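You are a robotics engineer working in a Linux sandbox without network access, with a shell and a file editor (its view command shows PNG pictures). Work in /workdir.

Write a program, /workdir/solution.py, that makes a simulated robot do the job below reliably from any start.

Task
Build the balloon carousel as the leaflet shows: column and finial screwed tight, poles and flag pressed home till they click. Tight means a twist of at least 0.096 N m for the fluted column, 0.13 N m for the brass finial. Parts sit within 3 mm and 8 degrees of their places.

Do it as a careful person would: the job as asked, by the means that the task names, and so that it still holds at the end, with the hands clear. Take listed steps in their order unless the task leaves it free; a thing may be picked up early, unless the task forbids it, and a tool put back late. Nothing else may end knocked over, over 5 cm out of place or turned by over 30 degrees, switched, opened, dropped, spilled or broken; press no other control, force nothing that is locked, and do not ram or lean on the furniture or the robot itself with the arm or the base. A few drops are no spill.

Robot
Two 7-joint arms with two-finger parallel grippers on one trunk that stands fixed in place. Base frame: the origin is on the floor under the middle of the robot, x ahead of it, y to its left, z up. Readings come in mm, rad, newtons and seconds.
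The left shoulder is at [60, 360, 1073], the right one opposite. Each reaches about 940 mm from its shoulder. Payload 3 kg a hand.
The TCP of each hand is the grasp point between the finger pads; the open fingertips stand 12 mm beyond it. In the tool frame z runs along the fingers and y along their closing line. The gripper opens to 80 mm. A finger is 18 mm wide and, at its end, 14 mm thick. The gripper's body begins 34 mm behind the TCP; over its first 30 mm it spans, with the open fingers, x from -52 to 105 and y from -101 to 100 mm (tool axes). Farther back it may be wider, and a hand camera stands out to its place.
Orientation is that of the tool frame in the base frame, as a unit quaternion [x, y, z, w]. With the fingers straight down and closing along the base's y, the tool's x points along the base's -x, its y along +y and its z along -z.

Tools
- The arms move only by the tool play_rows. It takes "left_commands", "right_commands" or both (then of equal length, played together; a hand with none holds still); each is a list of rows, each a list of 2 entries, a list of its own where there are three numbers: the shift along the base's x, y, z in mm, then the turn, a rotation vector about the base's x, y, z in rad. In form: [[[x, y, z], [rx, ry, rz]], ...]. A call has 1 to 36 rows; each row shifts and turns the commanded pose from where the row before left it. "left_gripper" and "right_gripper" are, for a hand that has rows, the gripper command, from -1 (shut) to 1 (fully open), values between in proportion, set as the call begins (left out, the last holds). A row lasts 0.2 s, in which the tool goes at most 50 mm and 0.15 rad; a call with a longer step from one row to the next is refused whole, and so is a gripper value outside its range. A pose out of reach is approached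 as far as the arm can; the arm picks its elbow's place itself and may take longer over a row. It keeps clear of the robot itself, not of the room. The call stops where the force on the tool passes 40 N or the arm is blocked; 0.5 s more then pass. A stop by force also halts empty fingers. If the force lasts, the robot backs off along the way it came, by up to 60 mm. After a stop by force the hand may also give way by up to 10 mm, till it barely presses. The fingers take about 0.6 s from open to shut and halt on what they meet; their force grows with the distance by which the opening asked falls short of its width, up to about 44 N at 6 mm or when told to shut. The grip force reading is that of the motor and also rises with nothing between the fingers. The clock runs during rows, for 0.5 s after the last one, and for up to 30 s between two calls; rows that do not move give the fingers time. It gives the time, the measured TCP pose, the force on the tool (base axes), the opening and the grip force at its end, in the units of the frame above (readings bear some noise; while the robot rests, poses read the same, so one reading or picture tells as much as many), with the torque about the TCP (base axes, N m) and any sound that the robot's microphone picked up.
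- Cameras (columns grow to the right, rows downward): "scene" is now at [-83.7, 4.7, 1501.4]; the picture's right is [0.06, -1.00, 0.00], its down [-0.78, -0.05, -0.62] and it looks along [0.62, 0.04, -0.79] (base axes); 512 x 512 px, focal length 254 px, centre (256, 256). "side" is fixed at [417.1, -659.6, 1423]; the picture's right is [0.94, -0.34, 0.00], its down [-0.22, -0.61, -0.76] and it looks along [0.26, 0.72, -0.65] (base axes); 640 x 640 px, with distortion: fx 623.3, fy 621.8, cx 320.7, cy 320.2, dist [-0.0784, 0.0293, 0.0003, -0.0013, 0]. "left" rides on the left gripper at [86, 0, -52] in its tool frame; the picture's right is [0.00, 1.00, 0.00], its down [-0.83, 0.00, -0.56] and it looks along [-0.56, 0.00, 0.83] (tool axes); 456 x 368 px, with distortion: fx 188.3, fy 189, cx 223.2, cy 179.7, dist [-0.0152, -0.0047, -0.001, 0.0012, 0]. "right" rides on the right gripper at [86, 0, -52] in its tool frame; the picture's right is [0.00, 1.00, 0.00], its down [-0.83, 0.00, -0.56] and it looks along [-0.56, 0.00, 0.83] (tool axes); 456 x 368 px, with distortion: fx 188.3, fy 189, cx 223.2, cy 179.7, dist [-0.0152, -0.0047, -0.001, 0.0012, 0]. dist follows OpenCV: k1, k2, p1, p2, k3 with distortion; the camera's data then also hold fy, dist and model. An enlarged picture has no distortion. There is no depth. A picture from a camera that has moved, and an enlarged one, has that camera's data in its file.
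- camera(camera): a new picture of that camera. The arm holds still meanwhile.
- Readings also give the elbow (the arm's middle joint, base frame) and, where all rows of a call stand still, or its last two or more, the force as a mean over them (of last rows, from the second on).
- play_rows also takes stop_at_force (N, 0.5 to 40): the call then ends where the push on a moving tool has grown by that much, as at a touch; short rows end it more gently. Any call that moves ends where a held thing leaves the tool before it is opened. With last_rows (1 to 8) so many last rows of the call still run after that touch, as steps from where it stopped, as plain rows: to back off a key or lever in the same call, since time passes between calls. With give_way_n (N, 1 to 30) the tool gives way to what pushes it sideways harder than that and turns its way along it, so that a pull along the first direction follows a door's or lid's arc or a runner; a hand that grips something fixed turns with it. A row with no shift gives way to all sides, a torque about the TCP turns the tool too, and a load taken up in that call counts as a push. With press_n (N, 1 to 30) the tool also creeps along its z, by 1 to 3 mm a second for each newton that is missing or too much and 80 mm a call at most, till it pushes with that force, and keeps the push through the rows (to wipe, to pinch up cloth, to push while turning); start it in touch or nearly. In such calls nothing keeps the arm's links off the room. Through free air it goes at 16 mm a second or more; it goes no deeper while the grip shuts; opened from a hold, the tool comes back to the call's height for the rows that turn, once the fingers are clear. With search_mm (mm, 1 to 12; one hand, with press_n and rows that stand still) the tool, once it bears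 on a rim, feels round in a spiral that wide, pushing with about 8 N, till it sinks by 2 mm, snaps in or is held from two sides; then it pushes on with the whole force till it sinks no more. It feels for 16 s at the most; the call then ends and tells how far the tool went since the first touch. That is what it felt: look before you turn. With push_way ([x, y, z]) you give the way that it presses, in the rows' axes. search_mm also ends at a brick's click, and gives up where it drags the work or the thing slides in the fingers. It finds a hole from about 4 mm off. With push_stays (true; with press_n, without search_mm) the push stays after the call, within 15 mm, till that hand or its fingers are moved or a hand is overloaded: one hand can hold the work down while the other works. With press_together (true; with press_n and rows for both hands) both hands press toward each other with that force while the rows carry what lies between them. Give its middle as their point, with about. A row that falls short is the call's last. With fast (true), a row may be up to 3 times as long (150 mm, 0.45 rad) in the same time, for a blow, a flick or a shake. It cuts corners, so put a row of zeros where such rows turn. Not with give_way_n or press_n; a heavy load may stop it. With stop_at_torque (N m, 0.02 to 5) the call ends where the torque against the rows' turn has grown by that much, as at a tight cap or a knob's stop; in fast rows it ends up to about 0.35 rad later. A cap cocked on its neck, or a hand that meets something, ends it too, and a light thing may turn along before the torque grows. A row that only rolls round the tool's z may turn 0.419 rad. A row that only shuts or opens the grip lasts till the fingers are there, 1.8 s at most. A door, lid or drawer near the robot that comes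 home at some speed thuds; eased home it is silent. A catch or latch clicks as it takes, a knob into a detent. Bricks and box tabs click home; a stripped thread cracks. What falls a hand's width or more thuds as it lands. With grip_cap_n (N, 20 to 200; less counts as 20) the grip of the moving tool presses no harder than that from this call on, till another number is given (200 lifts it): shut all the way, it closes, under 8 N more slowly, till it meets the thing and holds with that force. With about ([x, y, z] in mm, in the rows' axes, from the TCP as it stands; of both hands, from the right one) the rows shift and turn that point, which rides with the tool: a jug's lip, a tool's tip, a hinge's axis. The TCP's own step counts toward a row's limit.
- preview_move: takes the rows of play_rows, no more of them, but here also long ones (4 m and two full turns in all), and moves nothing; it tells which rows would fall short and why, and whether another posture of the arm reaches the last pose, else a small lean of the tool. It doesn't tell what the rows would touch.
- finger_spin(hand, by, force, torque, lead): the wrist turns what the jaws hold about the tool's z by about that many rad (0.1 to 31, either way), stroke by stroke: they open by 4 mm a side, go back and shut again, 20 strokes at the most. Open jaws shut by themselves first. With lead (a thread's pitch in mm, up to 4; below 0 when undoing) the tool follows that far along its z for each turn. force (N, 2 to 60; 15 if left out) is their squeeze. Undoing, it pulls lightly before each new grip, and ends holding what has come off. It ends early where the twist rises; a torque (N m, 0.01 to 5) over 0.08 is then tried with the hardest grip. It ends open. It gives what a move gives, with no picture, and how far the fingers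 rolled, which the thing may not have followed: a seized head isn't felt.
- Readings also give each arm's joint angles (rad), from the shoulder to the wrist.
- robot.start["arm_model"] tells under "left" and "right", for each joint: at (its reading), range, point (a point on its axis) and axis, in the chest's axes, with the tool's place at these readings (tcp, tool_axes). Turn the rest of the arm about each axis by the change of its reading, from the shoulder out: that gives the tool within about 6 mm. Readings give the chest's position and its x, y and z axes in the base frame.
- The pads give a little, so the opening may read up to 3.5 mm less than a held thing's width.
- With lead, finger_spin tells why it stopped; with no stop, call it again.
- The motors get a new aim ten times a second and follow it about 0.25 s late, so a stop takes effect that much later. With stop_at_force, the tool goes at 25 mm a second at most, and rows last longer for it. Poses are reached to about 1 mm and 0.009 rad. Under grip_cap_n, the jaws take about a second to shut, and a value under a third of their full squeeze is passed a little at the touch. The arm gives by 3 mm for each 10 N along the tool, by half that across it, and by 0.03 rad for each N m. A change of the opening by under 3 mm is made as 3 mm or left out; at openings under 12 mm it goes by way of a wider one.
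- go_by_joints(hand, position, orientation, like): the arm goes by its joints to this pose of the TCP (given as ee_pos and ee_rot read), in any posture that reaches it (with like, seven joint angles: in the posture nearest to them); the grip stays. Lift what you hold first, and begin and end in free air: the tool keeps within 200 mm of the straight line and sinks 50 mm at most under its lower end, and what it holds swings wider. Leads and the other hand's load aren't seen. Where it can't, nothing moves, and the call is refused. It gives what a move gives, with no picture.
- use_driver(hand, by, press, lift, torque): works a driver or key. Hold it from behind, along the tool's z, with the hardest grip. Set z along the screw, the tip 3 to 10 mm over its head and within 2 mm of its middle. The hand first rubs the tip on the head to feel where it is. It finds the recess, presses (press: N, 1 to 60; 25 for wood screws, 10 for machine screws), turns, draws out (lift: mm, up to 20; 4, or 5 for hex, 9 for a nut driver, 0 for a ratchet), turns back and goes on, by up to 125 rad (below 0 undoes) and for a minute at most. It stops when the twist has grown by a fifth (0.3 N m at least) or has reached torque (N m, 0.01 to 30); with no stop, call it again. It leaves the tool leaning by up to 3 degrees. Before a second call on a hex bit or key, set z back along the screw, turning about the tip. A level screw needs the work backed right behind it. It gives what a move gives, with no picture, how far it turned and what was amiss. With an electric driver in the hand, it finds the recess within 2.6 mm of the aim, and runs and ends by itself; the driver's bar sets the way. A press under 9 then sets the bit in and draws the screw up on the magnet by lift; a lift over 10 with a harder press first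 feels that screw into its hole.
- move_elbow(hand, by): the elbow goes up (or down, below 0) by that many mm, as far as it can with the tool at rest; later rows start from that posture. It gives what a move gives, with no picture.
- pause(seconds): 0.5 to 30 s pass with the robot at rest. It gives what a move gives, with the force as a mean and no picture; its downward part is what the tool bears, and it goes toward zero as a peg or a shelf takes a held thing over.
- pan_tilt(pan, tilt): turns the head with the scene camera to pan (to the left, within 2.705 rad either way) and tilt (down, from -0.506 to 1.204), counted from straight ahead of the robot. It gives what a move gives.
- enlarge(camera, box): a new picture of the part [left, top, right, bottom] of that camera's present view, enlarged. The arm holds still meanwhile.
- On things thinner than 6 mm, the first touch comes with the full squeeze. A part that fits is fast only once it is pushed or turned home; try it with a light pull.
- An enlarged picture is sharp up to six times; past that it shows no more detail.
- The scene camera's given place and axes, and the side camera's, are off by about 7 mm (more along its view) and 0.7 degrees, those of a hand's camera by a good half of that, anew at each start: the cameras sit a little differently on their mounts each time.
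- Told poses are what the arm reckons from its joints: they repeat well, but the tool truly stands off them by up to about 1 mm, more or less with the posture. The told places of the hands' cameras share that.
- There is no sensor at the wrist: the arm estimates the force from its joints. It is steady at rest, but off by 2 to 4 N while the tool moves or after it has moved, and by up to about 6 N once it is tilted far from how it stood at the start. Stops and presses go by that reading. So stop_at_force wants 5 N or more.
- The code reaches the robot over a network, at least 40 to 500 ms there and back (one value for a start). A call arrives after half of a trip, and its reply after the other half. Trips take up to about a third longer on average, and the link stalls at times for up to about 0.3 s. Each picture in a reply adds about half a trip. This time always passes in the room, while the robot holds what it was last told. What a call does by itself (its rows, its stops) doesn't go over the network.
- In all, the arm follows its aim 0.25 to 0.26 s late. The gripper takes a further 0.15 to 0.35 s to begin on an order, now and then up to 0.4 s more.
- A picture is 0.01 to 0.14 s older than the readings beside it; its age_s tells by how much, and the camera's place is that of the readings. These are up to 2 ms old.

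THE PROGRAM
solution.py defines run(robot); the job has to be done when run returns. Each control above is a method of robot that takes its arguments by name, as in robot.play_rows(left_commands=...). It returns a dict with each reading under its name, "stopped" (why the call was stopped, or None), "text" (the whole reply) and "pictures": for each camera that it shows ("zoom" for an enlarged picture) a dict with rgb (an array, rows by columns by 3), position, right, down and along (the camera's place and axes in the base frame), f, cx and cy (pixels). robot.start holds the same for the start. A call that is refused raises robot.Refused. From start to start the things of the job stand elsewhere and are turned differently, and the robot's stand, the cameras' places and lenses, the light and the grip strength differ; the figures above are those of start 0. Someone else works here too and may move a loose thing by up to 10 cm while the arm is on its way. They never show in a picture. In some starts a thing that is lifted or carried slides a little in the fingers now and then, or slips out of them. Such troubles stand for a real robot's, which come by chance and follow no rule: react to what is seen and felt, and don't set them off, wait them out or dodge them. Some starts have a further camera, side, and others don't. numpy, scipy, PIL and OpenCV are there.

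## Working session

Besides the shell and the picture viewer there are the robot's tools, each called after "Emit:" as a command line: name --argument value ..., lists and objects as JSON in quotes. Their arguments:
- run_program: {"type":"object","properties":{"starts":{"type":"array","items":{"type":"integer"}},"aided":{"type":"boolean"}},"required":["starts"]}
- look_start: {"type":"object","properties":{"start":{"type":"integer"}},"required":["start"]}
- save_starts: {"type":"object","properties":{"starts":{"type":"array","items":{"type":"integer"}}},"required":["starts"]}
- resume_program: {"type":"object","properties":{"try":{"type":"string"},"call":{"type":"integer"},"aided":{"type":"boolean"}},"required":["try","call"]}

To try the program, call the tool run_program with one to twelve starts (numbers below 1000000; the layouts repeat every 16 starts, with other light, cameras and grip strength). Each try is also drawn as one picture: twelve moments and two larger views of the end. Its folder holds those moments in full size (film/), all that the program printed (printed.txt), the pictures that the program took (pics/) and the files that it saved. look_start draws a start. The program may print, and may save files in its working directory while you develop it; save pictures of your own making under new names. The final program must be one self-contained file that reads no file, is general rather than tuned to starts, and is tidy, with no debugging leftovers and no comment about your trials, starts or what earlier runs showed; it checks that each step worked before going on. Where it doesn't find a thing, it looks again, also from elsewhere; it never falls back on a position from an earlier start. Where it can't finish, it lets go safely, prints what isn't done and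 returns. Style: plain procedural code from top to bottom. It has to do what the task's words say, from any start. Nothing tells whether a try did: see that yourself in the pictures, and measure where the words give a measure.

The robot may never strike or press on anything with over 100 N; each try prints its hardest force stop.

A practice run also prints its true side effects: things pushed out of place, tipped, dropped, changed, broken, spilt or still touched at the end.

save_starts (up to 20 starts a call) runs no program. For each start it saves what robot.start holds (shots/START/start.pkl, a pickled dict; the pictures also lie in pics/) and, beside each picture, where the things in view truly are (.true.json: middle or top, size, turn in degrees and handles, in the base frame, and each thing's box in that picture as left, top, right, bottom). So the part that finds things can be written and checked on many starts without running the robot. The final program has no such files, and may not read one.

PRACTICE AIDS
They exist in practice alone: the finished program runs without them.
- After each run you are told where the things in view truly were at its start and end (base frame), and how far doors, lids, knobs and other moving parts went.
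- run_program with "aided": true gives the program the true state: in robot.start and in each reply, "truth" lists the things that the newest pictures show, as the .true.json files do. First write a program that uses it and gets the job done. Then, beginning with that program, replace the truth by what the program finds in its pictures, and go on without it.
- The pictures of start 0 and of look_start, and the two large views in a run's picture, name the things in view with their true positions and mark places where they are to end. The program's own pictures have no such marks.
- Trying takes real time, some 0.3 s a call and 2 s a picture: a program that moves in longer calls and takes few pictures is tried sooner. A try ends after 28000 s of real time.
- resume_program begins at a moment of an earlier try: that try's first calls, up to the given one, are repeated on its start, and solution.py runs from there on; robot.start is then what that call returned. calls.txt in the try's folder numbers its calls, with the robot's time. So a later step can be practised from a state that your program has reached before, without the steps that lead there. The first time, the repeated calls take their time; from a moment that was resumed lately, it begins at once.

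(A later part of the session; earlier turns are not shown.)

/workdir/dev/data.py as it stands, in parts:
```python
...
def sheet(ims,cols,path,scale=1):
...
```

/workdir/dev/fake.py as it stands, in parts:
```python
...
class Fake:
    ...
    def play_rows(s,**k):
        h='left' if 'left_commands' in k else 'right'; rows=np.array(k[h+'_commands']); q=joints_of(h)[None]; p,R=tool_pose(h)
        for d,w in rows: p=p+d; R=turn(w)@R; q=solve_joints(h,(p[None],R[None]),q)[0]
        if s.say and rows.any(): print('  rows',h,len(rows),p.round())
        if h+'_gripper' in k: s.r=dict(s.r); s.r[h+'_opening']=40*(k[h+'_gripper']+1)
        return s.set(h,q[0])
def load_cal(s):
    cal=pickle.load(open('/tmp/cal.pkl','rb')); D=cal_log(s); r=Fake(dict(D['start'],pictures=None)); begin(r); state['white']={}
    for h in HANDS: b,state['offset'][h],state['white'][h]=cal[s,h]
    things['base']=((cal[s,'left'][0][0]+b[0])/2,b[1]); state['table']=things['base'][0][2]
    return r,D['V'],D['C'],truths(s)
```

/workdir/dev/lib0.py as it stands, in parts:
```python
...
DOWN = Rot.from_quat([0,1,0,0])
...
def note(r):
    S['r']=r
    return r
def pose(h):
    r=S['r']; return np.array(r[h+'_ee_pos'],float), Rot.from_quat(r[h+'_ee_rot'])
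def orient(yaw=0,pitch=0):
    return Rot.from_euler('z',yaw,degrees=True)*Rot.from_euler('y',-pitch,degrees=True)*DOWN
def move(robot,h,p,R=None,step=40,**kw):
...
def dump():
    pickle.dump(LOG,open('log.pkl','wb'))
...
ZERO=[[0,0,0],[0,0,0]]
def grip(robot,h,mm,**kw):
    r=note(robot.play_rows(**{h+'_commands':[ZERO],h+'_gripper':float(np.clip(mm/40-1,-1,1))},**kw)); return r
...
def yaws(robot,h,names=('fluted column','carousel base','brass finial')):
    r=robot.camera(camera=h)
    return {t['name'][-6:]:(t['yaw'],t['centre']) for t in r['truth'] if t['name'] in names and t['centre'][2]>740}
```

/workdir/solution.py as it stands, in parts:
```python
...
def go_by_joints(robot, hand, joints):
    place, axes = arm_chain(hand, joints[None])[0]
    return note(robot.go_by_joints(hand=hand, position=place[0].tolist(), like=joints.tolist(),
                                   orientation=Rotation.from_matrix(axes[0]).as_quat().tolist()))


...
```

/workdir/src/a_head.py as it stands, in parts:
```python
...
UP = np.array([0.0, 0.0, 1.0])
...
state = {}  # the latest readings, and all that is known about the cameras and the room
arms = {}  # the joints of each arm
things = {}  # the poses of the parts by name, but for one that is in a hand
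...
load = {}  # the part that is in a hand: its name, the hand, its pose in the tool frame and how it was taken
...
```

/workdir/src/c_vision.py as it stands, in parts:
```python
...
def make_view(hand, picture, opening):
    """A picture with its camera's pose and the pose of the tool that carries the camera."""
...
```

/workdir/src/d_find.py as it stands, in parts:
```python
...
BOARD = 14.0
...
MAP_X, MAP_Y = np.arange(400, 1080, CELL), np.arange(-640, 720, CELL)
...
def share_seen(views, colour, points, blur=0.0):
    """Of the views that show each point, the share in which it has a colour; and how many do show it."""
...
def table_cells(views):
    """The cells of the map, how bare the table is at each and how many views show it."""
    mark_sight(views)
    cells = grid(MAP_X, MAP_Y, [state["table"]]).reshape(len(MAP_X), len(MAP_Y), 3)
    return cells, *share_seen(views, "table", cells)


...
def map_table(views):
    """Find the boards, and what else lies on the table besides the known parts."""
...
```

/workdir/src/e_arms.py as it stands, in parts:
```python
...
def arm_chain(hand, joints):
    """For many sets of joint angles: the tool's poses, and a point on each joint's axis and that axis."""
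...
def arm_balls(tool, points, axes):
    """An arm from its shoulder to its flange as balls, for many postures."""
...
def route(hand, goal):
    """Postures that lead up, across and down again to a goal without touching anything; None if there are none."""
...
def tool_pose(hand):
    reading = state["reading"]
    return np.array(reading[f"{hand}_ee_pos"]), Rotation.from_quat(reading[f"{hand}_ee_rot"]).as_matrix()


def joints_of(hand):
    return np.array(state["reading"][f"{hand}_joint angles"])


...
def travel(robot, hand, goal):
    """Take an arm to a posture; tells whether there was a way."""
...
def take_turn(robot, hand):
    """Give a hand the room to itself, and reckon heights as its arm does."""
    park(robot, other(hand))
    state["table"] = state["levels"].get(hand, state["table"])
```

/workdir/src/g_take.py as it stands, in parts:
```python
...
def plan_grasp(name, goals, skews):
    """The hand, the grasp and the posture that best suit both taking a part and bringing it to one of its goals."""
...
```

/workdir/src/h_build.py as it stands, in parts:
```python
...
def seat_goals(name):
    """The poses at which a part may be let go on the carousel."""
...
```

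```bash
cd /workdir && ls runs/021_start42/pics | wc -l; ls runs/021_start42/pics | sed 's/^[0-9]*_//' | sort | uniq -c; ls -la --time-style=full-iso runs/016_start3*/printed.txt runs/016_start3*/solution.py runs/015_start31/printed.txt| cut -c30-; awk '{print $4}' runs/021_start42/calls.txt | sort | uniq -c; sed -n 60,76p runs/021_start42/calls.txt; cut -c1-190 runs/021_start42/printed.txt | grep -v " fit \[" | sed -n 101,400p | grep -E "fit_part|spin|press|\*\*\*|Looking|shift_aside|lay_down|pick_up|look_closely"
```

```text
394
      1 left.json
      1 left.png
      1 right.json
      1 right.png
      1 scene.json
      1 scene.png
      1 side.json
      1 side.png
    193 zoom.json
    193 zoom.png
0 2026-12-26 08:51:41.588194122 +0000 runs/015_start31/printed.txt
5 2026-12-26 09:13:03.400984690 +0000 runs/016_start32/printed.txt
2 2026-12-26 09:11:52.127925217 +0000 runs/016_start32/solution.py
5 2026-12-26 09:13:26.368985659 +0000 runs/016_start33/printed.txt
2 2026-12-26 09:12:15.602480207 +0000 runs/016_start33/solution.py
8 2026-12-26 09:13:24.492985580 +0000 runs/016_start34/printed.txt
2 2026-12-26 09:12:19.303395414 +0000 runs/016_start34/solution.py
9 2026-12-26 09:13:11.548985034 +0000 runs/016_start35/printed.txt
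2 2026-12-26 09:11:52.615494945 +0000 runs/016_start35/solution.py
9 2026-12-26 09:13:27.628985712 +0000 runs/016_start36/printed.txt
2 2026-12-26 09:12:19.957116952 +0000 runs/016_start36/solution.py
5 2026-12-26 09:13:32.616985923 +0000 runs/016_start37/printed.txt
2 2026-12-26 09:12:18.050052978 +0000 runs/016_start37/solution.py
5 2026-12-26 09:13:04.260984727 +0000 runs/016_start38/printed.txt
2 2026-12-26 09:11:52.786779758 +0000 runs/016_start38/solution.py
9 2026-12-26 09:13:17.096985268 +0000 runs/016_start39/printed.txt
2 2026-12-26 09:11:51.945297056 +0000 runs/016_start39/solution.py
    193 enlarge
     11 finger_spin
    110 go_by_joints
      3 pause
    421 play_rows
60 87.3 s play_rows
61 88.1 s play_rows
62 90.3 s play_rows
63 91.1 s play_rows
64 92.1 s play_rows
65 93.5 s play_rows
66 93.5 s enlarge
67 95.7 s play_rows
68 97.6 s go_by_joints
69 99.4 s go_by_joints
70 101.1 s play_rows
71 103.8 s go_by_joints
72 105.1 s go_by_joints
73 106.7 s pause
74 108.7 s go_by_joints
75 110.3 s go_by_joints
76 112.0 s play_rows
   464  237  pick_up pole 1 {..}  -> True right w 5.4 slant 0 <[  0.   -0.  109.9] h91 t180.0>
            *** play_rows ['heard: snap']
   477  249  press right 20  -> None z [701.7 -62.6 861.5] F [-6.2, -1.5, 20.9] op 5.4 clicks 1
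   481  253 fit_part pole 1  -> None 
   492  261  pick_up pole 2 {..}  -> True right w 5.4 slant 0 <[  0.   -0.  110.7] h11 t180.0>
            *** play_rows ['stopped in row 4 (right hand): it sank and bears again, or is held from two sides; the commanded pose is now the measured one']
            *** play_rows ['heard: snap']
   528  287  press right 20  -> None z [637.3 -40.8 861.3] F [-6.9, -5.3, 19.4] op 5.4 clicks 1
   532  291 fit_part pole 2  -> None 
   546  302  pick_up pole 3 {..}  -> True right w 5.1 slant 0 <[  0.   -0.  109.4] h71 t180.0>
            *** play_rows ['heard: snap']
   564  316  press right 20  -> None z [ 616.6 -104.5  860.3] F [-9.2, -1.5, 18.7] op 5.1 clicks 1
   567  320 fit_part pole 3  -> None 
   590  334  pick_up pole 4 {..}  -> True left w 5.1 slant 0 <[  0.    0.  110.8] h83 t180.0>
            *** play_rows ['heard: snap']
   607  352  press left 20  -> None z [ 678.9 -125.9  861.4] F [-5.3, 2.1, 19.6] op 5.1 clicks 1
   611  356 fit_part pole 4  -> None 
   633  370  pick_up balloon red {..}  -> True right w 29.1 slant 0 <[ 0.  -0.  35.2] h26 t180.0>
   652  388 fit_part balloon red  -> None 
   666  398  pick_up balloon blue {..}  -> True right w 29.1 slant 0 <[ 0.   0.  35.8] h-95 t180.0>
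   687  417 fit_part balloon blue  -> None 
   698  424  pick_up balloon yellow {..}  -> True right w 30.0 slant 0 <[ 0.  0. 35.] h-111 t180.0>
   721  442 fit_part balloon yellow  -> None 
   736  453  pick_up balloon green {..}  -> True right w 27.9 slant 0 <[ 0.   0.  34.9] h-23 t180.0>
   757  471 fit_part balloon green  -> None 
   768  480  pick_up canopy {..}  -> True right w 23.4 slant 0 <[ 0.  -0.  40.2] h-48 t180.0>
   785  493 fit_part canopy  -> None 
            *** go_by_joints ['stopped (left hand): the arm was blocked; the commanded pose is now the measured one']
   795  498  pick_up finial {..}  -> ! {}
   795  498 fit_part finial  -> ! 
Looking again, as stopped (left hand): the arm was blocked; the commanded pose is now the measured one.
   835  533  pick_up finial {..}  -> True left w 24.0 slant 23 <[-6.8  0.  14.9] h-1 t157.1>
   936  564  spin left by=10 force=20 torque=0.06 lead=1.00 -> (6.23,False) 
  1013  569  spin left by=10 force=20 torque=0.06 lead=1.00 -> (6.25,False) 
  1090  574  spin left by=10 force=20 torque=0.06 lead=1.00 -> (6.25,False) 
  1154  576  spin left by=10 force=20 torque=0.06 lead=1.00 -> (10.00,False) 
  1223  581  spin left by=10 force=20 torque=0.06 lead=1.00 -> (7.17,False) 
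  1243  586  spin left by=10 force=20 torque=0.06 lead=1.00 -> (1.71,True) 
  1285  612  spin left by=0.30 force=40 torque=0.14 -> (0.02,True) 
  1288  616 fit_part finial  -> None 
  1296  621  look_closely flag  -> None 
  1296  621  pick_up flag {..}  -> False {}
  1296  621   pick_up flag {..} (0,-0.40,0.40,-0.80,0.80)  -> False {}
  1296  621  shift_aside flag  -> False 
  1301  625  look_closely flag  -> None 
  1301  625  pick_up flag {..}  -> False {}
  1301  625   pick_up flag {..} (0,-0.40,0.40,-0.80,0.80)  -> False {}
  1301  625  shift_aside flag  -> False 
  1306  629  look_closely flag  -> None 
  1306  629  pick_up flag {..}  -> False {}
  1306  629   pick_up flag {..} (0,-0.40,0.40,-0.80,0.80)  -> False {}
  1306  629  shift_aside flag  -> False 
  1312  633  look_closely flag  -> None 
  1323  642  pick_up flag {..}  -> True left w 12.3 slant -56 <[ 4.1 -0.  14.8] h98 t123.8>
            *** play_rows ['heard: snap']
  1436  732  press left 20  -> None z [658.3 -85.2 926. ] F [-4.3, 3.8, 20.3] op 12.6 clicks 1
  1439  736 fit_part flag  -> None 
```

```bash
cd /workdir && cat dev/lib0.py > solution.py && cat >> solution.py <<'EOF'
def roll(robot,h,B,shut,n=44,z=906.5,y0=30):
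    grip(robot,h,40)
    move(robot,h,[*B,z],orient(y0+10)); move(robot,h,[*B,z],orient(y0))
    if shut: grip(robot,h,0)
    out=[]
    for i in range(n):
        r=note(robot.play_rows(left_commands=[[[0,0,0],[0,0,-0.026]]]))
        out.append([(pose(h)[1]*DOWN.inv()).as_euler('zyx',degrees=True)[0],r['left_ft_torque'][2],r['left_force'][2]])
    grip(robot,h,40)
    y=[(k,v[0]) for k,v in yaws(robot,h).items()] if shut else ''
    out=np.array(out); print('shut' if shut else 'free',out[:,1].reshape(-1,4).mean(1).round(2),out[:,1].mean().round(3),out[:,2].mean().round(1),y)
    OUT.append(out)
OUT=[]
def run(robot):
    note(robot.pause(seconds=0.5))
    h='left'
    B=np.array([699,-70.3])
    grip(robot,h,45)
    move(robot,h,[*B,912],orient(-30)); move(robot,h,[*B,912],orient(20))
    grip(robot,'right',0)
    a=np.radians(160); out=np.array([np.cos(a),np.sin(a),0])
    R=orient(160,-68)
    P=np.r_[B,0]+out*66+[0,0,785]
    r=note(robot.go_by_joints(hand='right',position=list(P+out*110+[0,0,50]),orientation=list(R.as_quat())))
    r=move(robot,'right',P,R,step=10)
    r=move(robot,'right',P-[0,0,25],R,step=2,stop_at_force=6)
    r=note(robot.play_rows(right_commands=[ZERO]*8,press_n=25,push_way=[0,0,-1],push_stays=True))
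    for shut in (0,0,1,1,0,1): roll(robot,h,B,shut)
    move(robot,'right',P,R,step=10); move(robot,'right',P+out*110+[0,0,50],R)
    for shut in (1,0,1): roll(robot,h,B,shut)
    pickle.dump(OUT,open('o.pkl','wb'))
EOF
```

```text
(no output)
```

Emit:
resume_program --try "011_start10" --call 322 --aided true

```text
start 10: the program ran to its end; ended at 1062 s after 453 calls; force stops 0; side effects: none; picture: runs/022_start10/film.png
truly, at the start (base frame, mm): carousel base middle [697.0, -72.0, 747.0], turned 73.0 degrees; little balloon middle [553.0, -365.0, 745.0], turned -106.0 degrees; little balloon middle [658.0, 49.0, 745.0], turned 71.0 degrees; little balloon middle [760.0, -343.0, 745.0], turned 105.0 degrees; little balloon middle [677.0, -354.0, 745.0], turned -113.0 degrees; striped canopy middle [576.0, 174.0, 739.0], turned -42.0 degrees; fluted column middle [771.0, 199.0, 803.0], turned -66.0 degrees; brass pole middle [594.0, -214.0, 788.0], turned -87.0 degrees; brass pole middle [654.0, -211.0, 788.0], turned -87.0 degrees; brass pole middle [714.0, -208.0, 788.0], turned -87.0 degrees; brass pole middle [774.0, -204.0, 788.0], turned -87.0 degrees; brass finial middle [716.0, 205.0, 734.0], turned -23.0 degrees; little flag middle [696.0, 122.0, 725.0], turned 155.0 degrees; peg board middle [748.0, 249.0, 732.0], turned -66.0 degrees; carousel parts board middle [685.0, -241.0, 738.0], turned -87.0 degrees; straw hat brim middle [650.0, -530.0, 729.0], turned -78.0 degrees
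truly, at the end (base frame, mm): carousel base middle [699.0, -71.0, 747.0], turned 29.0 degrees; little balloon middle [711.0, -27.0, 805.0], turned -124.0 degrees; little balloon middle [742.0, -83.0, 805.0], turned 86.0 degrees; little balloon middle [686.0, -115.0, 805.0], turned 90.0 degrees; little balloon middle [655.0, -59.0, 805.0], turned -37.0 degrees; striped canopy middle [699.0, -71.0, 873.0], turned -61.0 degrees; fluted column middle [699.0, -71.0, 832.0], turned -110.0 degrees; brass pole middle [711.0, -27.0, 812.0], turned -102.0 degrees; brass pole middle [655.0, -58.0, 812.0], turned -11.0 degrees; brass pole middle [686.0, -115.0, 812.0], turned -102.0 degrees; brass pole middle [743.0, -83.0, 812.0], turned -12.0 degrees; brass finial middle [699.0, -71.0, 906.0], turned -140.0 degrees; little flag middle [696.0, 122.0, 725.0], turned 155.0 degrees; carousel parts board middle [685.0, -241.0, 738.0], turned -87.0 degrees; carousel leaflet middle [963.0, 67.0, 853.0], turned -86.0 degrees; peg board middle [748.0, 249.0, 732.0], turned -66.0 degrees
STOP stopped in row 9 (right hand): the force on the tool changed by as much as was asked; the commanded pose now lies on the row's line, as far along as the tool got
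free [-0.06 -0.08 -0.06 -0.04 -0.12 -0.06 -0.05 -0.06 -0.08 -0.09 -0.09] -0.07 -0.1 
free [-0.1  -0.13 -0.08 -0.13 -0.07  0.01 -0.1  -0.04 -0.15 -0.16 -0.06] -0.091 -0.5 
shut [-0.06 -0.03  0.03  0.19  0.23  0.27  0.36  0.34  0.3   0.3   0.21] 0.194 1.9 [('l base', 70.0), ('column', -69.0), ('finial', -84.0)]
shut [0.14 0.32 0.39 0.18 0.14 0.12 0.12 0.18 0.31 0.21 0.3 ] 0.218 1.7 [('l base', 70.0), ('column', -69.0), ('finial', -89.0)]
free [-0.09  0.01 -0.04  0.    0.02 -0.08 -0.02 -0.09  0.02  0.05 -0.02] -0.021 -0.3 
shut [ 0.17  0.15  0.32  0.36  0.28  0.19  0.09 -0.06  0.2   0.3   0.24] 0.203 1.5 [('l base', 70.0), ('column', -69.0), ('finial', -93.0)]
shut [0.09 0.14 0.12 0.1  0.11 0.31 0.26 0.2  0.28 0.27 0.27] 0.195 -0.9 [('l base', 32.0), ('column', -107.0), ('finial', -134.0)]
free [-0.06 -0.06 -0.04 -0.02 -0.02 -0.08 -0.08 -0.05 -0.04 -0.04 -0.12] -0.057 -0.2 
shut [0.25 0.44 0.3  0.19 0.2  0.22 0.14 0.09 0.04 0.12 0.29] 0.208 -0.6 [('l base', 29.0), ('column', -110.0), ('finial', -140.0)]
```

```bash
cd /workdir; cat runs/022_start10/printed.txt | cut -c1-250; python3 - <<'EOF'
import pickle,numpy as np
np.set_printoptions(linewidth=250,precision=2,suppress=True)
O=pickle.load(open('/workdir/runs/022_start10/o.pkl','rb'))
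for i in (0,1,4,7): print(O[i][:22,1])
F=np.mean([O[i][:,1] for i in (0,1,4,7)],0)
print(np.corrcoef([O[i][:,1] for i in (0,1,4,7)]))
for i in (2,3,5,6,8): print(i,(O[i][:,1]-F).reshape(-1,4).mean(1),(O[i][:,1]-F)[4:].mean())
EOF
```

```text
STOP stopped in row 9 (right hand): the force on the tool changed by as much as was asked; the commanded pose now lies on the row's line, as far along as the tool got
free [-0.06 -0.08 -0.06 -0.04 -0.12 -0.06 -0.05 -0.06 -0.08 -0.09 -0.09] -0.07 -0.1 
free [-0.1  -0.13 -0.08 -0.13 -0.07  0.01 -0.1  -0.04 -0.15 -0.16 -0.06] -0.091 -0.5 
shut [-0.06 -0.03  0.03  0.19  0.23  0.27  0.36  0.34  0.3   0.3   0.21] 0.194 1.9 [('l base', 70.0), ('column', -69.0), ('finial', -84.0)]
shut [0.14 0.32 0.39 0.18 0.14 0.12 0.12 0.18 0.31 0.21 0.3 ] 0.218 1.7 [('l base', 70.0), ('column', -69.0), ('finial', -89.0)]
free [-0.09  0.01 -0.04  0.    0.02 -0.08 -0.02 -0.09  0.02  0.05 -0.02] -0.021 -0.3 
shut [ 0.17  0.15  0.32  0.36  0.28  0.19  0.09 -0.06  0.2   0.3   0.24] 0.203 1.5 [('l base', 70.0), ('column', -69.0), ('finial', -93.0)]
shut [0.09 0.14 0.12 0.1  0.11 0.31 0.26 0.2  0.28 0.27 0.27] 0.195 -0.9 [('l base', 32.0), ('column', -107.0), ('finial', -134.0)]
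free [-0.06 -0.06 -0.04 -0.02 -0.02 -0.08 -0.08 -0.05 -0.04 -0.04 -0.12] -0.057 -0.2 
shut [0.25 0.44 0.3  0.19 0.2  0.22 0.14 0.09 0.04 0.12 0.29] 0.208 -0.6 [('l base', 29.0), ('column', -110.0), ('finial', -140.0)]
[-0.08 -0.09 -0.01 -0.04 -0.06 -0.12 -0.12  0.   -0.04 -0.06 -0.1  -0.05  0.01 -0.02 -0.05 -0.08 -0.08 -0.16 -0.15 -0.08 -0.07 -0.09]
[-0.03 -0.09 -0.11 -0.18 -0.17 -0.12 -0.12 -0.11 -0.12 -0.06 -0.07 -0.08 -0.14 -0.15 -0.1  -0.12 -0.11 -0.11 -0.08  0.02 -0.04  0.03]
[-0.09 -0.08 -0.1  -0.1  -0.01  0.    0.02  0.02  0.05 -0.05 -0.05 -0.11  0.01 -0.04  0.02  0.03  0.09  0.05 -0.01 -0.03 -0.07 -0.08]
[-0.09 -0.09 -0.04 -0.04 -0.03 -0.09 -0.07 -0.06 -0.01 -0.06 -0.09 -0.02 -0.03 -0.04  0.03 -0.02  0.    0.   -0.04 -0.03 -0.04 -0.1 ]
[[ 1.    0.04 -0.1   0.14]
 [ 0.04  1.   -0.42 -0.45]
 [-0.1  -0.42  1.    0.31]
 [ 0.14 -0.45  0.31  1.  ]]
2 [0.02 0.04 0.08 0.23 0.27 0.32 0.43 0.4  0.36 0.36 0.28] 0.27768750000000003
3 [0.22 0.38 0.45 0.23 0.18 0.17 0.18 0.24 0.37 0.27 0.37] 0.2834375
5 [ 0.25  0.21  0.38  0.4   0.33  0.24  0.15 -0.01  0.26  0.35  0.31] 0.26368749999999996
6 [0.17 0.21 0.17 0.14 0.15 0.36 0.32 0.26 0.34 0.33 0.34] 0.2629375
8 [0.33 0.5  0.36 0.24 0.25 0.27 0.2  0.14 0.1  0.17 0.37] 0.2606875
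```

```bash
cd /workdir && ls runs/021_start42/*.pkl | xargs -n1 basename | tr '\n' ' '; cat >> dev/fake.py <<'EOF'
def load_ck(run,call):
    f=glob.glob(f'/workdir/runs/{run}/ck_{call:04d}_*.pkl')[0]
    n,name,st,ar,th,se,lo=pickle.load(open(f,'rb'))
    for a,b in ((state,st),(arms,ar),(things,th),(seats,se),(load,lo)): a.clear(); a.update(b)
    return Fake(state['reading']),name
def pic(run,n):
    import json
    f=glob.glob(f'/workdir/runs/{run}/pics/{n:03d}_zoom.png')[0]; d=json.load(open(f[:-3]+'json')); d['rgb']=cv2.imread(f)[...,::-1].copy(); return d
EOF
cat > /tmp/t.py <<'EOF'
exec(open('/workdir/dev/fake.py').read())
r,name=load_ck('021_start42',66)
print(state['wall'],joints_of('left'),tool_pose('left')[0],arms['left']['range'].T)
p=plan_grasp(name,seat_goals(name),(0,)); print(p)
take_turn(r,'left'); grip(r,'left',p['opening'])
way=route('left',p['joints'])
for q in way:
    b=arm_balls(*arm_chain('left',q[None]))[0]; print(q,arm_chain('left',q[None])[0][0][0],(b[:,1]+b[:,3]).round())
travel(r,'left',p['joints'])
EOF
python3 /tmp/t.py; head -c 600 runs/021_start42/pics/050_zoom.json; ls runs/021_start42/film
```

```text
ck_0066_column.pkl ck_0096_column.pkl ck_0148_column.pkl ck_0226_pole1.pkl ck_0253_pole2.pkl ck_0291_pole3.pkl ck_0320_pole4.pkl ck_0356_balloonred.pkl ck_0388_balloonblue.pkl ck_0417_balloonyellow.pkl ck_0442_balloongreen.pkl ck_0471_canopy.pkl ck_0493_finial.pkl ck_0522_finial.pkl ck_0616_flag.pkl 451.0 [-0.55 -0.81  0.49  2.46  0.35  1.43 -0.24] [ 400.3  319.9 1160.1] [[-2.86 -1.73 -2.86  0.1  -2.86 -0.58 -3.65]
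 [ 2.86  1.73  2.86  3.04  2.86  3.12  2.08]]
{'cost': np.float64(3.1750406595886687), 'hand': 'left', 'choice': np.int64(211), 'joints': array([ 0.22,  0.73,  0.  ,  1.41, -0.  ,  1.  , -0.04]), 'opening': 18.4}
  rows right 4 [658. -82. 925.]
  gbj right [ 571. -275. 1100.] [ 0.23 -0.07  0.    2.07 -0.22  1.22 -0.56]
  gbj right [ 400. -380. 1160.] [-0.06 -0.7   0.    2.48 -0.    1.36 -0.06]
[-0.55 -0.81  0.49  2.46  0.36  1.43 -0.24] [ 400.3  319.9 1160.1] [342. 347. 251. 284. 298. 351. 398. 433. 349. 371. 371. 372.]
[-0.55 -0.81  0.49  2.46  0.36  1.43 -0.24] [ 400.3  319.9 1160.1] [342. 347. 251. 284. 298. 351. 398. 433. 349. 371. 371. 372.]
[ 0.04 -0.04  0.25  1.94  0.18  1.21 -0.14] [ 584.77  175.68 1142.27] [425. 452. 352. 377. 356. 369. 373. 361. 277. 265. 258. 250.]
[ 0.22  0.73  0.    1.41 -0.    1.   -0.04] [770.3  199.85 905.97] [392. 416. 314. 342. 327. 346. 358. 353. 268. 250. 250. 252.]
[ 0.22  0.73  0.    1.41 -0.    1.   -0.04] [770.3  199.85 905.97] [392. 416. 314. 342. 327. 346. 358. 353. 268. 250. 250. 252.]
  gbj left [ 585.  176. 1142.] [ 0.04 -0.04  0.25  1.94  0.18  1.21 -0.14]
  gbj left [770. 200. 906.] [ 0.22  0.73  0.    1.41 -0.    1.   -0.04]
{"position": [609.9, 36.8, 961.7], "right": [0.7831, 0.622, -0.0008], "down": [0.5132, -0.6454, 0.5658], "along": [0.3514, -0.4435, -0.8245], "f": 631.8, "cx": 230.6, "cy": 233.8, "age_s": 0.089}00_0s.png
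01_35s.png
02_83s.png
03_120s.png
04_171s.png
05_262s.png
06_423s.png
07_584s.png
08_721s.png
09_1090s.png
10_1288s.png
11_1444s.png
```

```bash
cd /workdir && cat dev/lib0.py > solution.py && cat >> solution.py <<'EOF'
def run(robot):
    r=robot.start
    print(r['text'])
    r=robot.pause(seconds=1); print(r['left_joint angles'],r['left_elbow'],r['left_ee_pos'],r['left_force'])
    robot.pan_tilt(pan=1.1,tilt=0.4)
    robot.camera(camera='scene')
    robot.camera(camera='side')
EOF
```

```text
(no output)
```

Emit:
resume_program --try "021_start42" --call 72

```text
start 42: the program ran to its end; ended at 109 s after 4 calls; force stops 0; side effects: none; picture: runs/023_start42/film.png
truly, at the start (base frame, mm): carousel base middle [697.0, -72.0, 747.0], turned 73.0 degrees; little balloon middle [553.0, -365.0, 745.0], turned -106.0 degrees; little balloon middle [658.0, 49.0, 745.0], turned 71.0 degrees; little balloon middle [760.0, -343.0, 745.0], turned 105.0 degrees; little balloon middle [677.0, -354.0, 745.0], turned -113.0 degrees; striped canopy middle [576.0, 174.0, 739.0], turned -42.0 degrees; fluted column middle [771.0, 199.0, 803.0], turned -66.0 degrees; brass pole middle [594.0, -214.0, 788.0], turned -87.0 degrees; brass pole middle [654.0, -211.0, 788.0], turned -87.0 degrees; brass pole middle [714.0, -208.0, 788.0], turned -87.0 degrees; brass pole middle [774.0, -204.0, 788.0], turned -87.0 degrees; brass finial middle [716.0, 205.0, 734.0], turned -23.0 degrees; little flag middle [696.0, 122.0, 725.0], turned 155.0 degrees; peg board middle [748.0, 249.0, 732.0], turned -66.0 degrees; carousel parts board middle [685.0, -241.0, 738.0], turned -87.0 degrees; carousel leaflet middle [963.0, 67.0, 853.0], turned -86.0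 degrees
truly, at the end (base frame, mm): carousel base middle [658.0, -83.0, 747.0], turned 72.0 degrees; little balloon middle [553.0, -365.0, 745.0], turned -106.0 degrees; little balloon middle [658.0, 49.0, 745.0], turned 71.0 degrees; little balloon middle [760.0, -343.0, 745.0], turned 105.0 degrees; little balloon middle [677.0, -354.0, 745.0], turned -113.0 degrees; striped canopy middle [576.0, 174.0, 739.0], turned -42.0 degrees; fluted column middle [771.0, 199.0, 803.0], turned -66.0 degrees; brass pole middle [594.0, -214.0, 788.0], turned -87.0 degrees; brass pole middle [654.0, -211.0, 788.0], turned -87.0 degrees; brass pole middle [714.0, -208.0, 788.0], turned -87.0 degrees; brass pole middle [774.0, -204.0, 788.0], turned -87.0 degrees; brass finial middle [716.0, 205.0, 734.0], turned -23.0 degrees; little flag middle [696.0, 122.0, 725.0], turned 155.0 degrees; peg board middle [748.0, 249.0, 732.0], turned -66.0 degrees
time: 105.1
left_ee_pos: [629.9, 180.5, 1119.0]
left_ee_rot: [0.167, 0.983, -0.074, 0.004]
left_force: [0.8, -0.5, 0.7]
left_ft_torque: [0.14, 0.06, 0.16]
left_opening: 18.6
left_grip_force: 0.0
left_joint angles: [0.017, 0.11, 0.257, 1.82, 0.129, 1.196, -0.112]
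left_elbow: [174.3, 336.9, 1378.2]
right_ee_pos: [399.7, -380.1, 1159.8]
right_ee_rot: [-0.001, 1.0, 0.0, 0.001]
right_force: [-1.6, -1.3, 0.8]
right_ft_torque: [-0.08, -0.1, -0.05]
right_opening: 21.3
right_grip_force: 0.1
right_joint angles: [-0.051, -0.702, -0.005, 2.485, -0.003, 1.354, -0.056]
right_elbow: [-81.0, -353.1, 1368.1]
the left forearm leant on something, up to 69 N
chest position: [-0.2, -0.7, 1072.9]
chest axes: [[1.0, -0.0001, 0.0002], [0.0001, 1.0, 0.0006], [-0.0002, -0.0006, 1.0]]
head pan, tilt: [-0.096, 0.857]
stops so far: 1
stopped (left hand): the arm was blocked; the commanded pose is now the measured one
[0.017, 0.11, 0.257, 1.82, 0.127, 1.194, -0.112] [174.3, 336.9, 1378.2] [629.8, 180.5, 1118.8] [0.7, -0.6, 0.6]
```

```bash
cd /workdir && cat > /tmp/t.py <<'EOF'
exec(open('/workdir/dev/fake.py').read())
ims=[]
for s in range(32,40):
    r,V,C,T=load_cal(s); w0=state['wall']
    cells,bare,seen=table_cells(V)
    labels = ndimage.label(ndimage.binary_opening(bare > 0.55, np.ones((5, 5))))[0]
    top = labels == 1 + np.bincount(labels.ravel())[1:].argmax()
    fr=siegelslopes(MAP_X[top.argmax(0)[top.any(0)]],MAP_Y[top.any(0)])
    en=siegelslopes(MAP_Y[-1-top[:,::-1].argmax(1)[top.any(1)]],MAP_X[top.any(1)])
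    print(s,'front',np.round(fr,3),'end',np.round(en,3),'end@700',en[0]*700+en[1],'start wall',w0,r.start['left_elbow'],r.start['left_joint angles'])
    ims.append(np.stack([bare*255,top*255,seen*40],-1))
sheet(ims,4,'/tmp/m.png',0.9)
r,name=load_ck('021_start42',66)
q=np.array([[0.017, 0.11, 0.257, 1.82, 0.129, 1.196, -0.112]]); b=arm_balls(*arm_chain('left',q))[0]; print(b, b[:,1]+b[:,3])
EOF
python3 /tmp/t.py; ls runs/023_start42/pics; python3 - <<'EOF'
import cv2,glob,numpy as np
a=[cv2.imread(f) for f in sorted(glob.glob('/workdir/runs/023_start42/pics/*.png'))]
print([x.shape for x in a])
a=[cv2.resize(x,(640,640)) for x in a[-2:]]
cv2.imwrite('/tmp/w.png',np.hstack(a))
EOF
```

```text
32 front [  0. 572.] end [  0. 488.] end@700 488.0 start wall 471.0158137087278 [142.8, 342.9, 1389.1] [0.138, 0.005, 0.065, 2.119, -0.002, 1.019, 0.201]
33 front [  0. 524.] end [  0. 484.] end@700 484.0 start wall 469.5939289232093 [161.1, 342.2, 1383.0] [0.119, 0.063, 0.075, 2.037, -0.005, 1.042, 0.195]
34 front [  0. 524.] end [  0. 488.] end@700 488.0 start wall 470.29001333106703 [166.0, 342.2, 1380.8] [0.099, 0.082, 0.086, 2.1, -0.009, 0.96, 0.19]
35 front [ -0.   522.15] end [  0. 536.] end@700 536.0 start wall 486.53596356052753 [-15.0, 357.9, 1391.1] [0.093, -0.483, 0.103, 2.613, 0.058, 1.011, 0.154]
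36 front [  0. 524.] end [  0. 488.] end@700 488.0 start wall 481.9037461750262 [126.0, 353.2, 1393.0] [0.073, -0.049, 0.023, 2.288, 0.002, 0.902, 0.094]
37 front [  0. 524.] end [  0. 484.] end@700 484.0 start wall 472.19881812357426 [184.9, 344.1, 1374.1] [0.096, 0.141, 0.049, 2.0, -0.009, 1.0, 0.148]
38 front [  0. 524.] end [ -0. 484.] end@700 484.0 start wall 477.24478417591854 [52.0, 350.0, 1398.9] [0.098, -0.274, 0.136, 2.445, 0.044, 0.969, 0.204]
39 front [ -0. 524.] end [  0. 484.] end@700 484.0 start wall 482.1310958690867 [112.3, 352.9, 1395.1] [0.035, -0.096, 0.058, 2.189, 0.007, 1.049, 0.087]
[[  84.66  359.46 1293.08   65.  ]
 [ 187.99  386.94 1377.11   65.  ]
 [ 159.97  286.83 1380.02   65.  ]
 [ 250.86  317.06 1437.02   62.  ]
 [ 313.87  298.72 1412.65   60.  ]
 [ 395.92  321.12 1378.14   50.  ]
 [ 479.12  327.75 1344.1    48.  ]
 [ 565.75  307.68 1310.29   56.  ]
 [ 546.78  225.79 1322.89   54.  ]
 [ 634.41  216.66 1361.05   50.  ]
 [ 633.57  210.01 1316.55   50.  ]
 [ 632.46  201.13 1257.22   52.  ]] [424.46 451.94 351.83 379.06 358.72 371.12 375.75 363.68 279.79 266.66 260.01 253.13]
090_scene.json
090_scene.png
091_side.json
091_side.png
[(512, 512, 3), (640, 640, 3)]
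```

View /tmp/w.png

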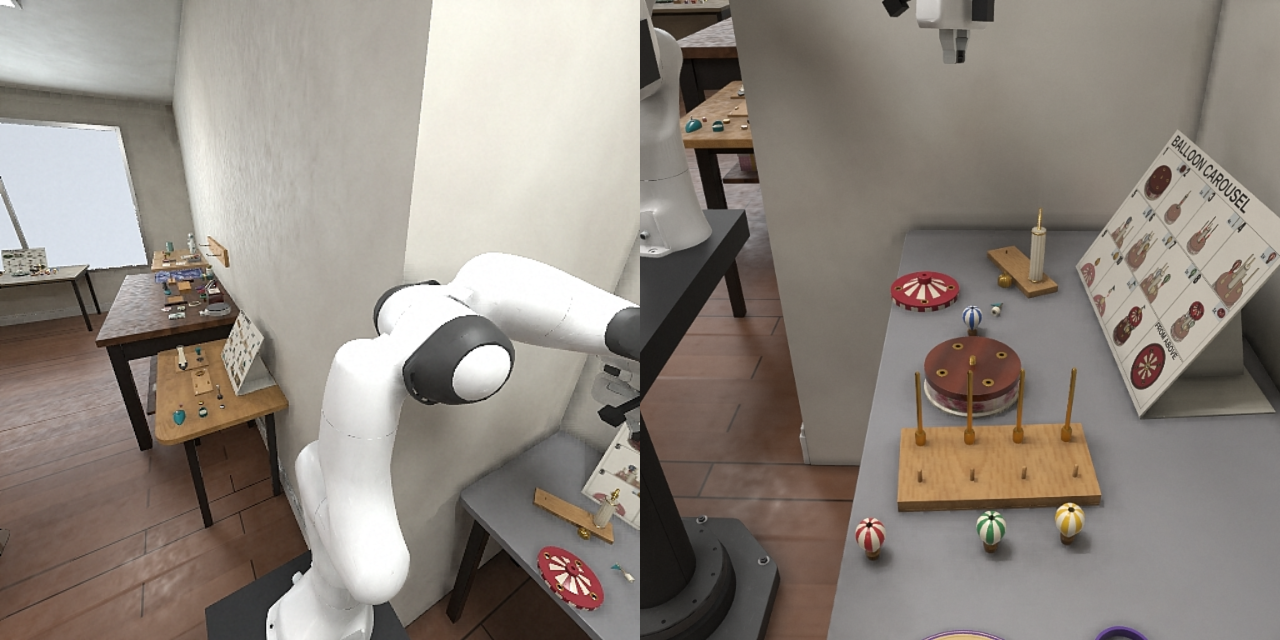

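View /tmp/m.png

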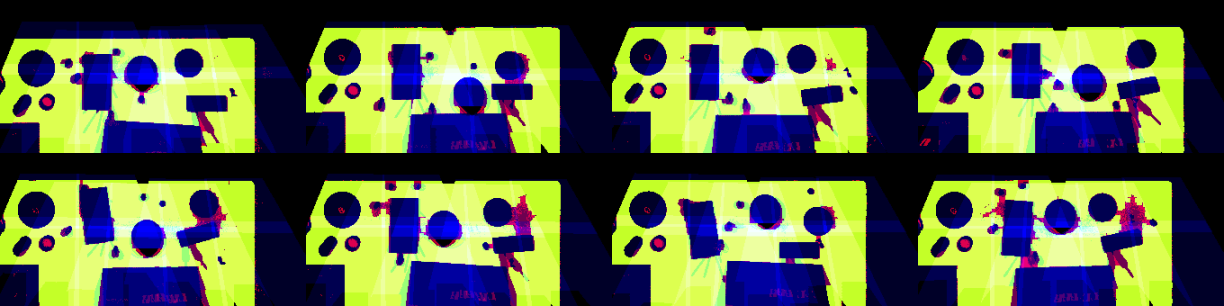

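```bash
cd /workdir && cat > /tmp/t.py <<'EOF'
exec(open('/workdir/dev/fake.py').read())
r,name=load_ck('021_start42',96)
ims=[np.stack([state['boards']*12,state['boards']*0,state['heights']*4],-1)]
V=[make_view('right' if i<37 else 'left',pic('021_start42',i),80) for i in range(29,45)]
print([v['tool'][0].round() for v in V[::4]])
for n in list(things):
    if n!='base': things.pop(n)
cells,bare,seen=table_cells(V); wood=share_seen(V,'wood',cells+BOARD*UP)[0]
ims.append(np.stack([wood*255,bare*255,seen*40],-1))
map_table(V); ims.append(np.stack([state['boards']*12,state['boards']*0,state['heights']*4],-1))
r,name=load_ck('021_start42',66); ims.append(np.stack([state['boards']*12,state['boards']*0,state['heights']*4],-1))
sheet(ims,2,'/tmp/m.png',1.6)
sheet([v['rgb'] for v in V[8:]],4,'/tmp/m2.png',0.7)
EOF
python3 /tmp/t.py
```

```text
Traceback (most recent call last):
  File "/tmp/t.py", line 4, in <module>
    V=[make_view('right' if i<37 else 'left',pic('021_start42',i),80) for i in range(29,45)]
                                             ~~~^^^^^^^^^^^^^^^^^
  File "<string>", line 28, in pic
IndexError: list index out of range
```

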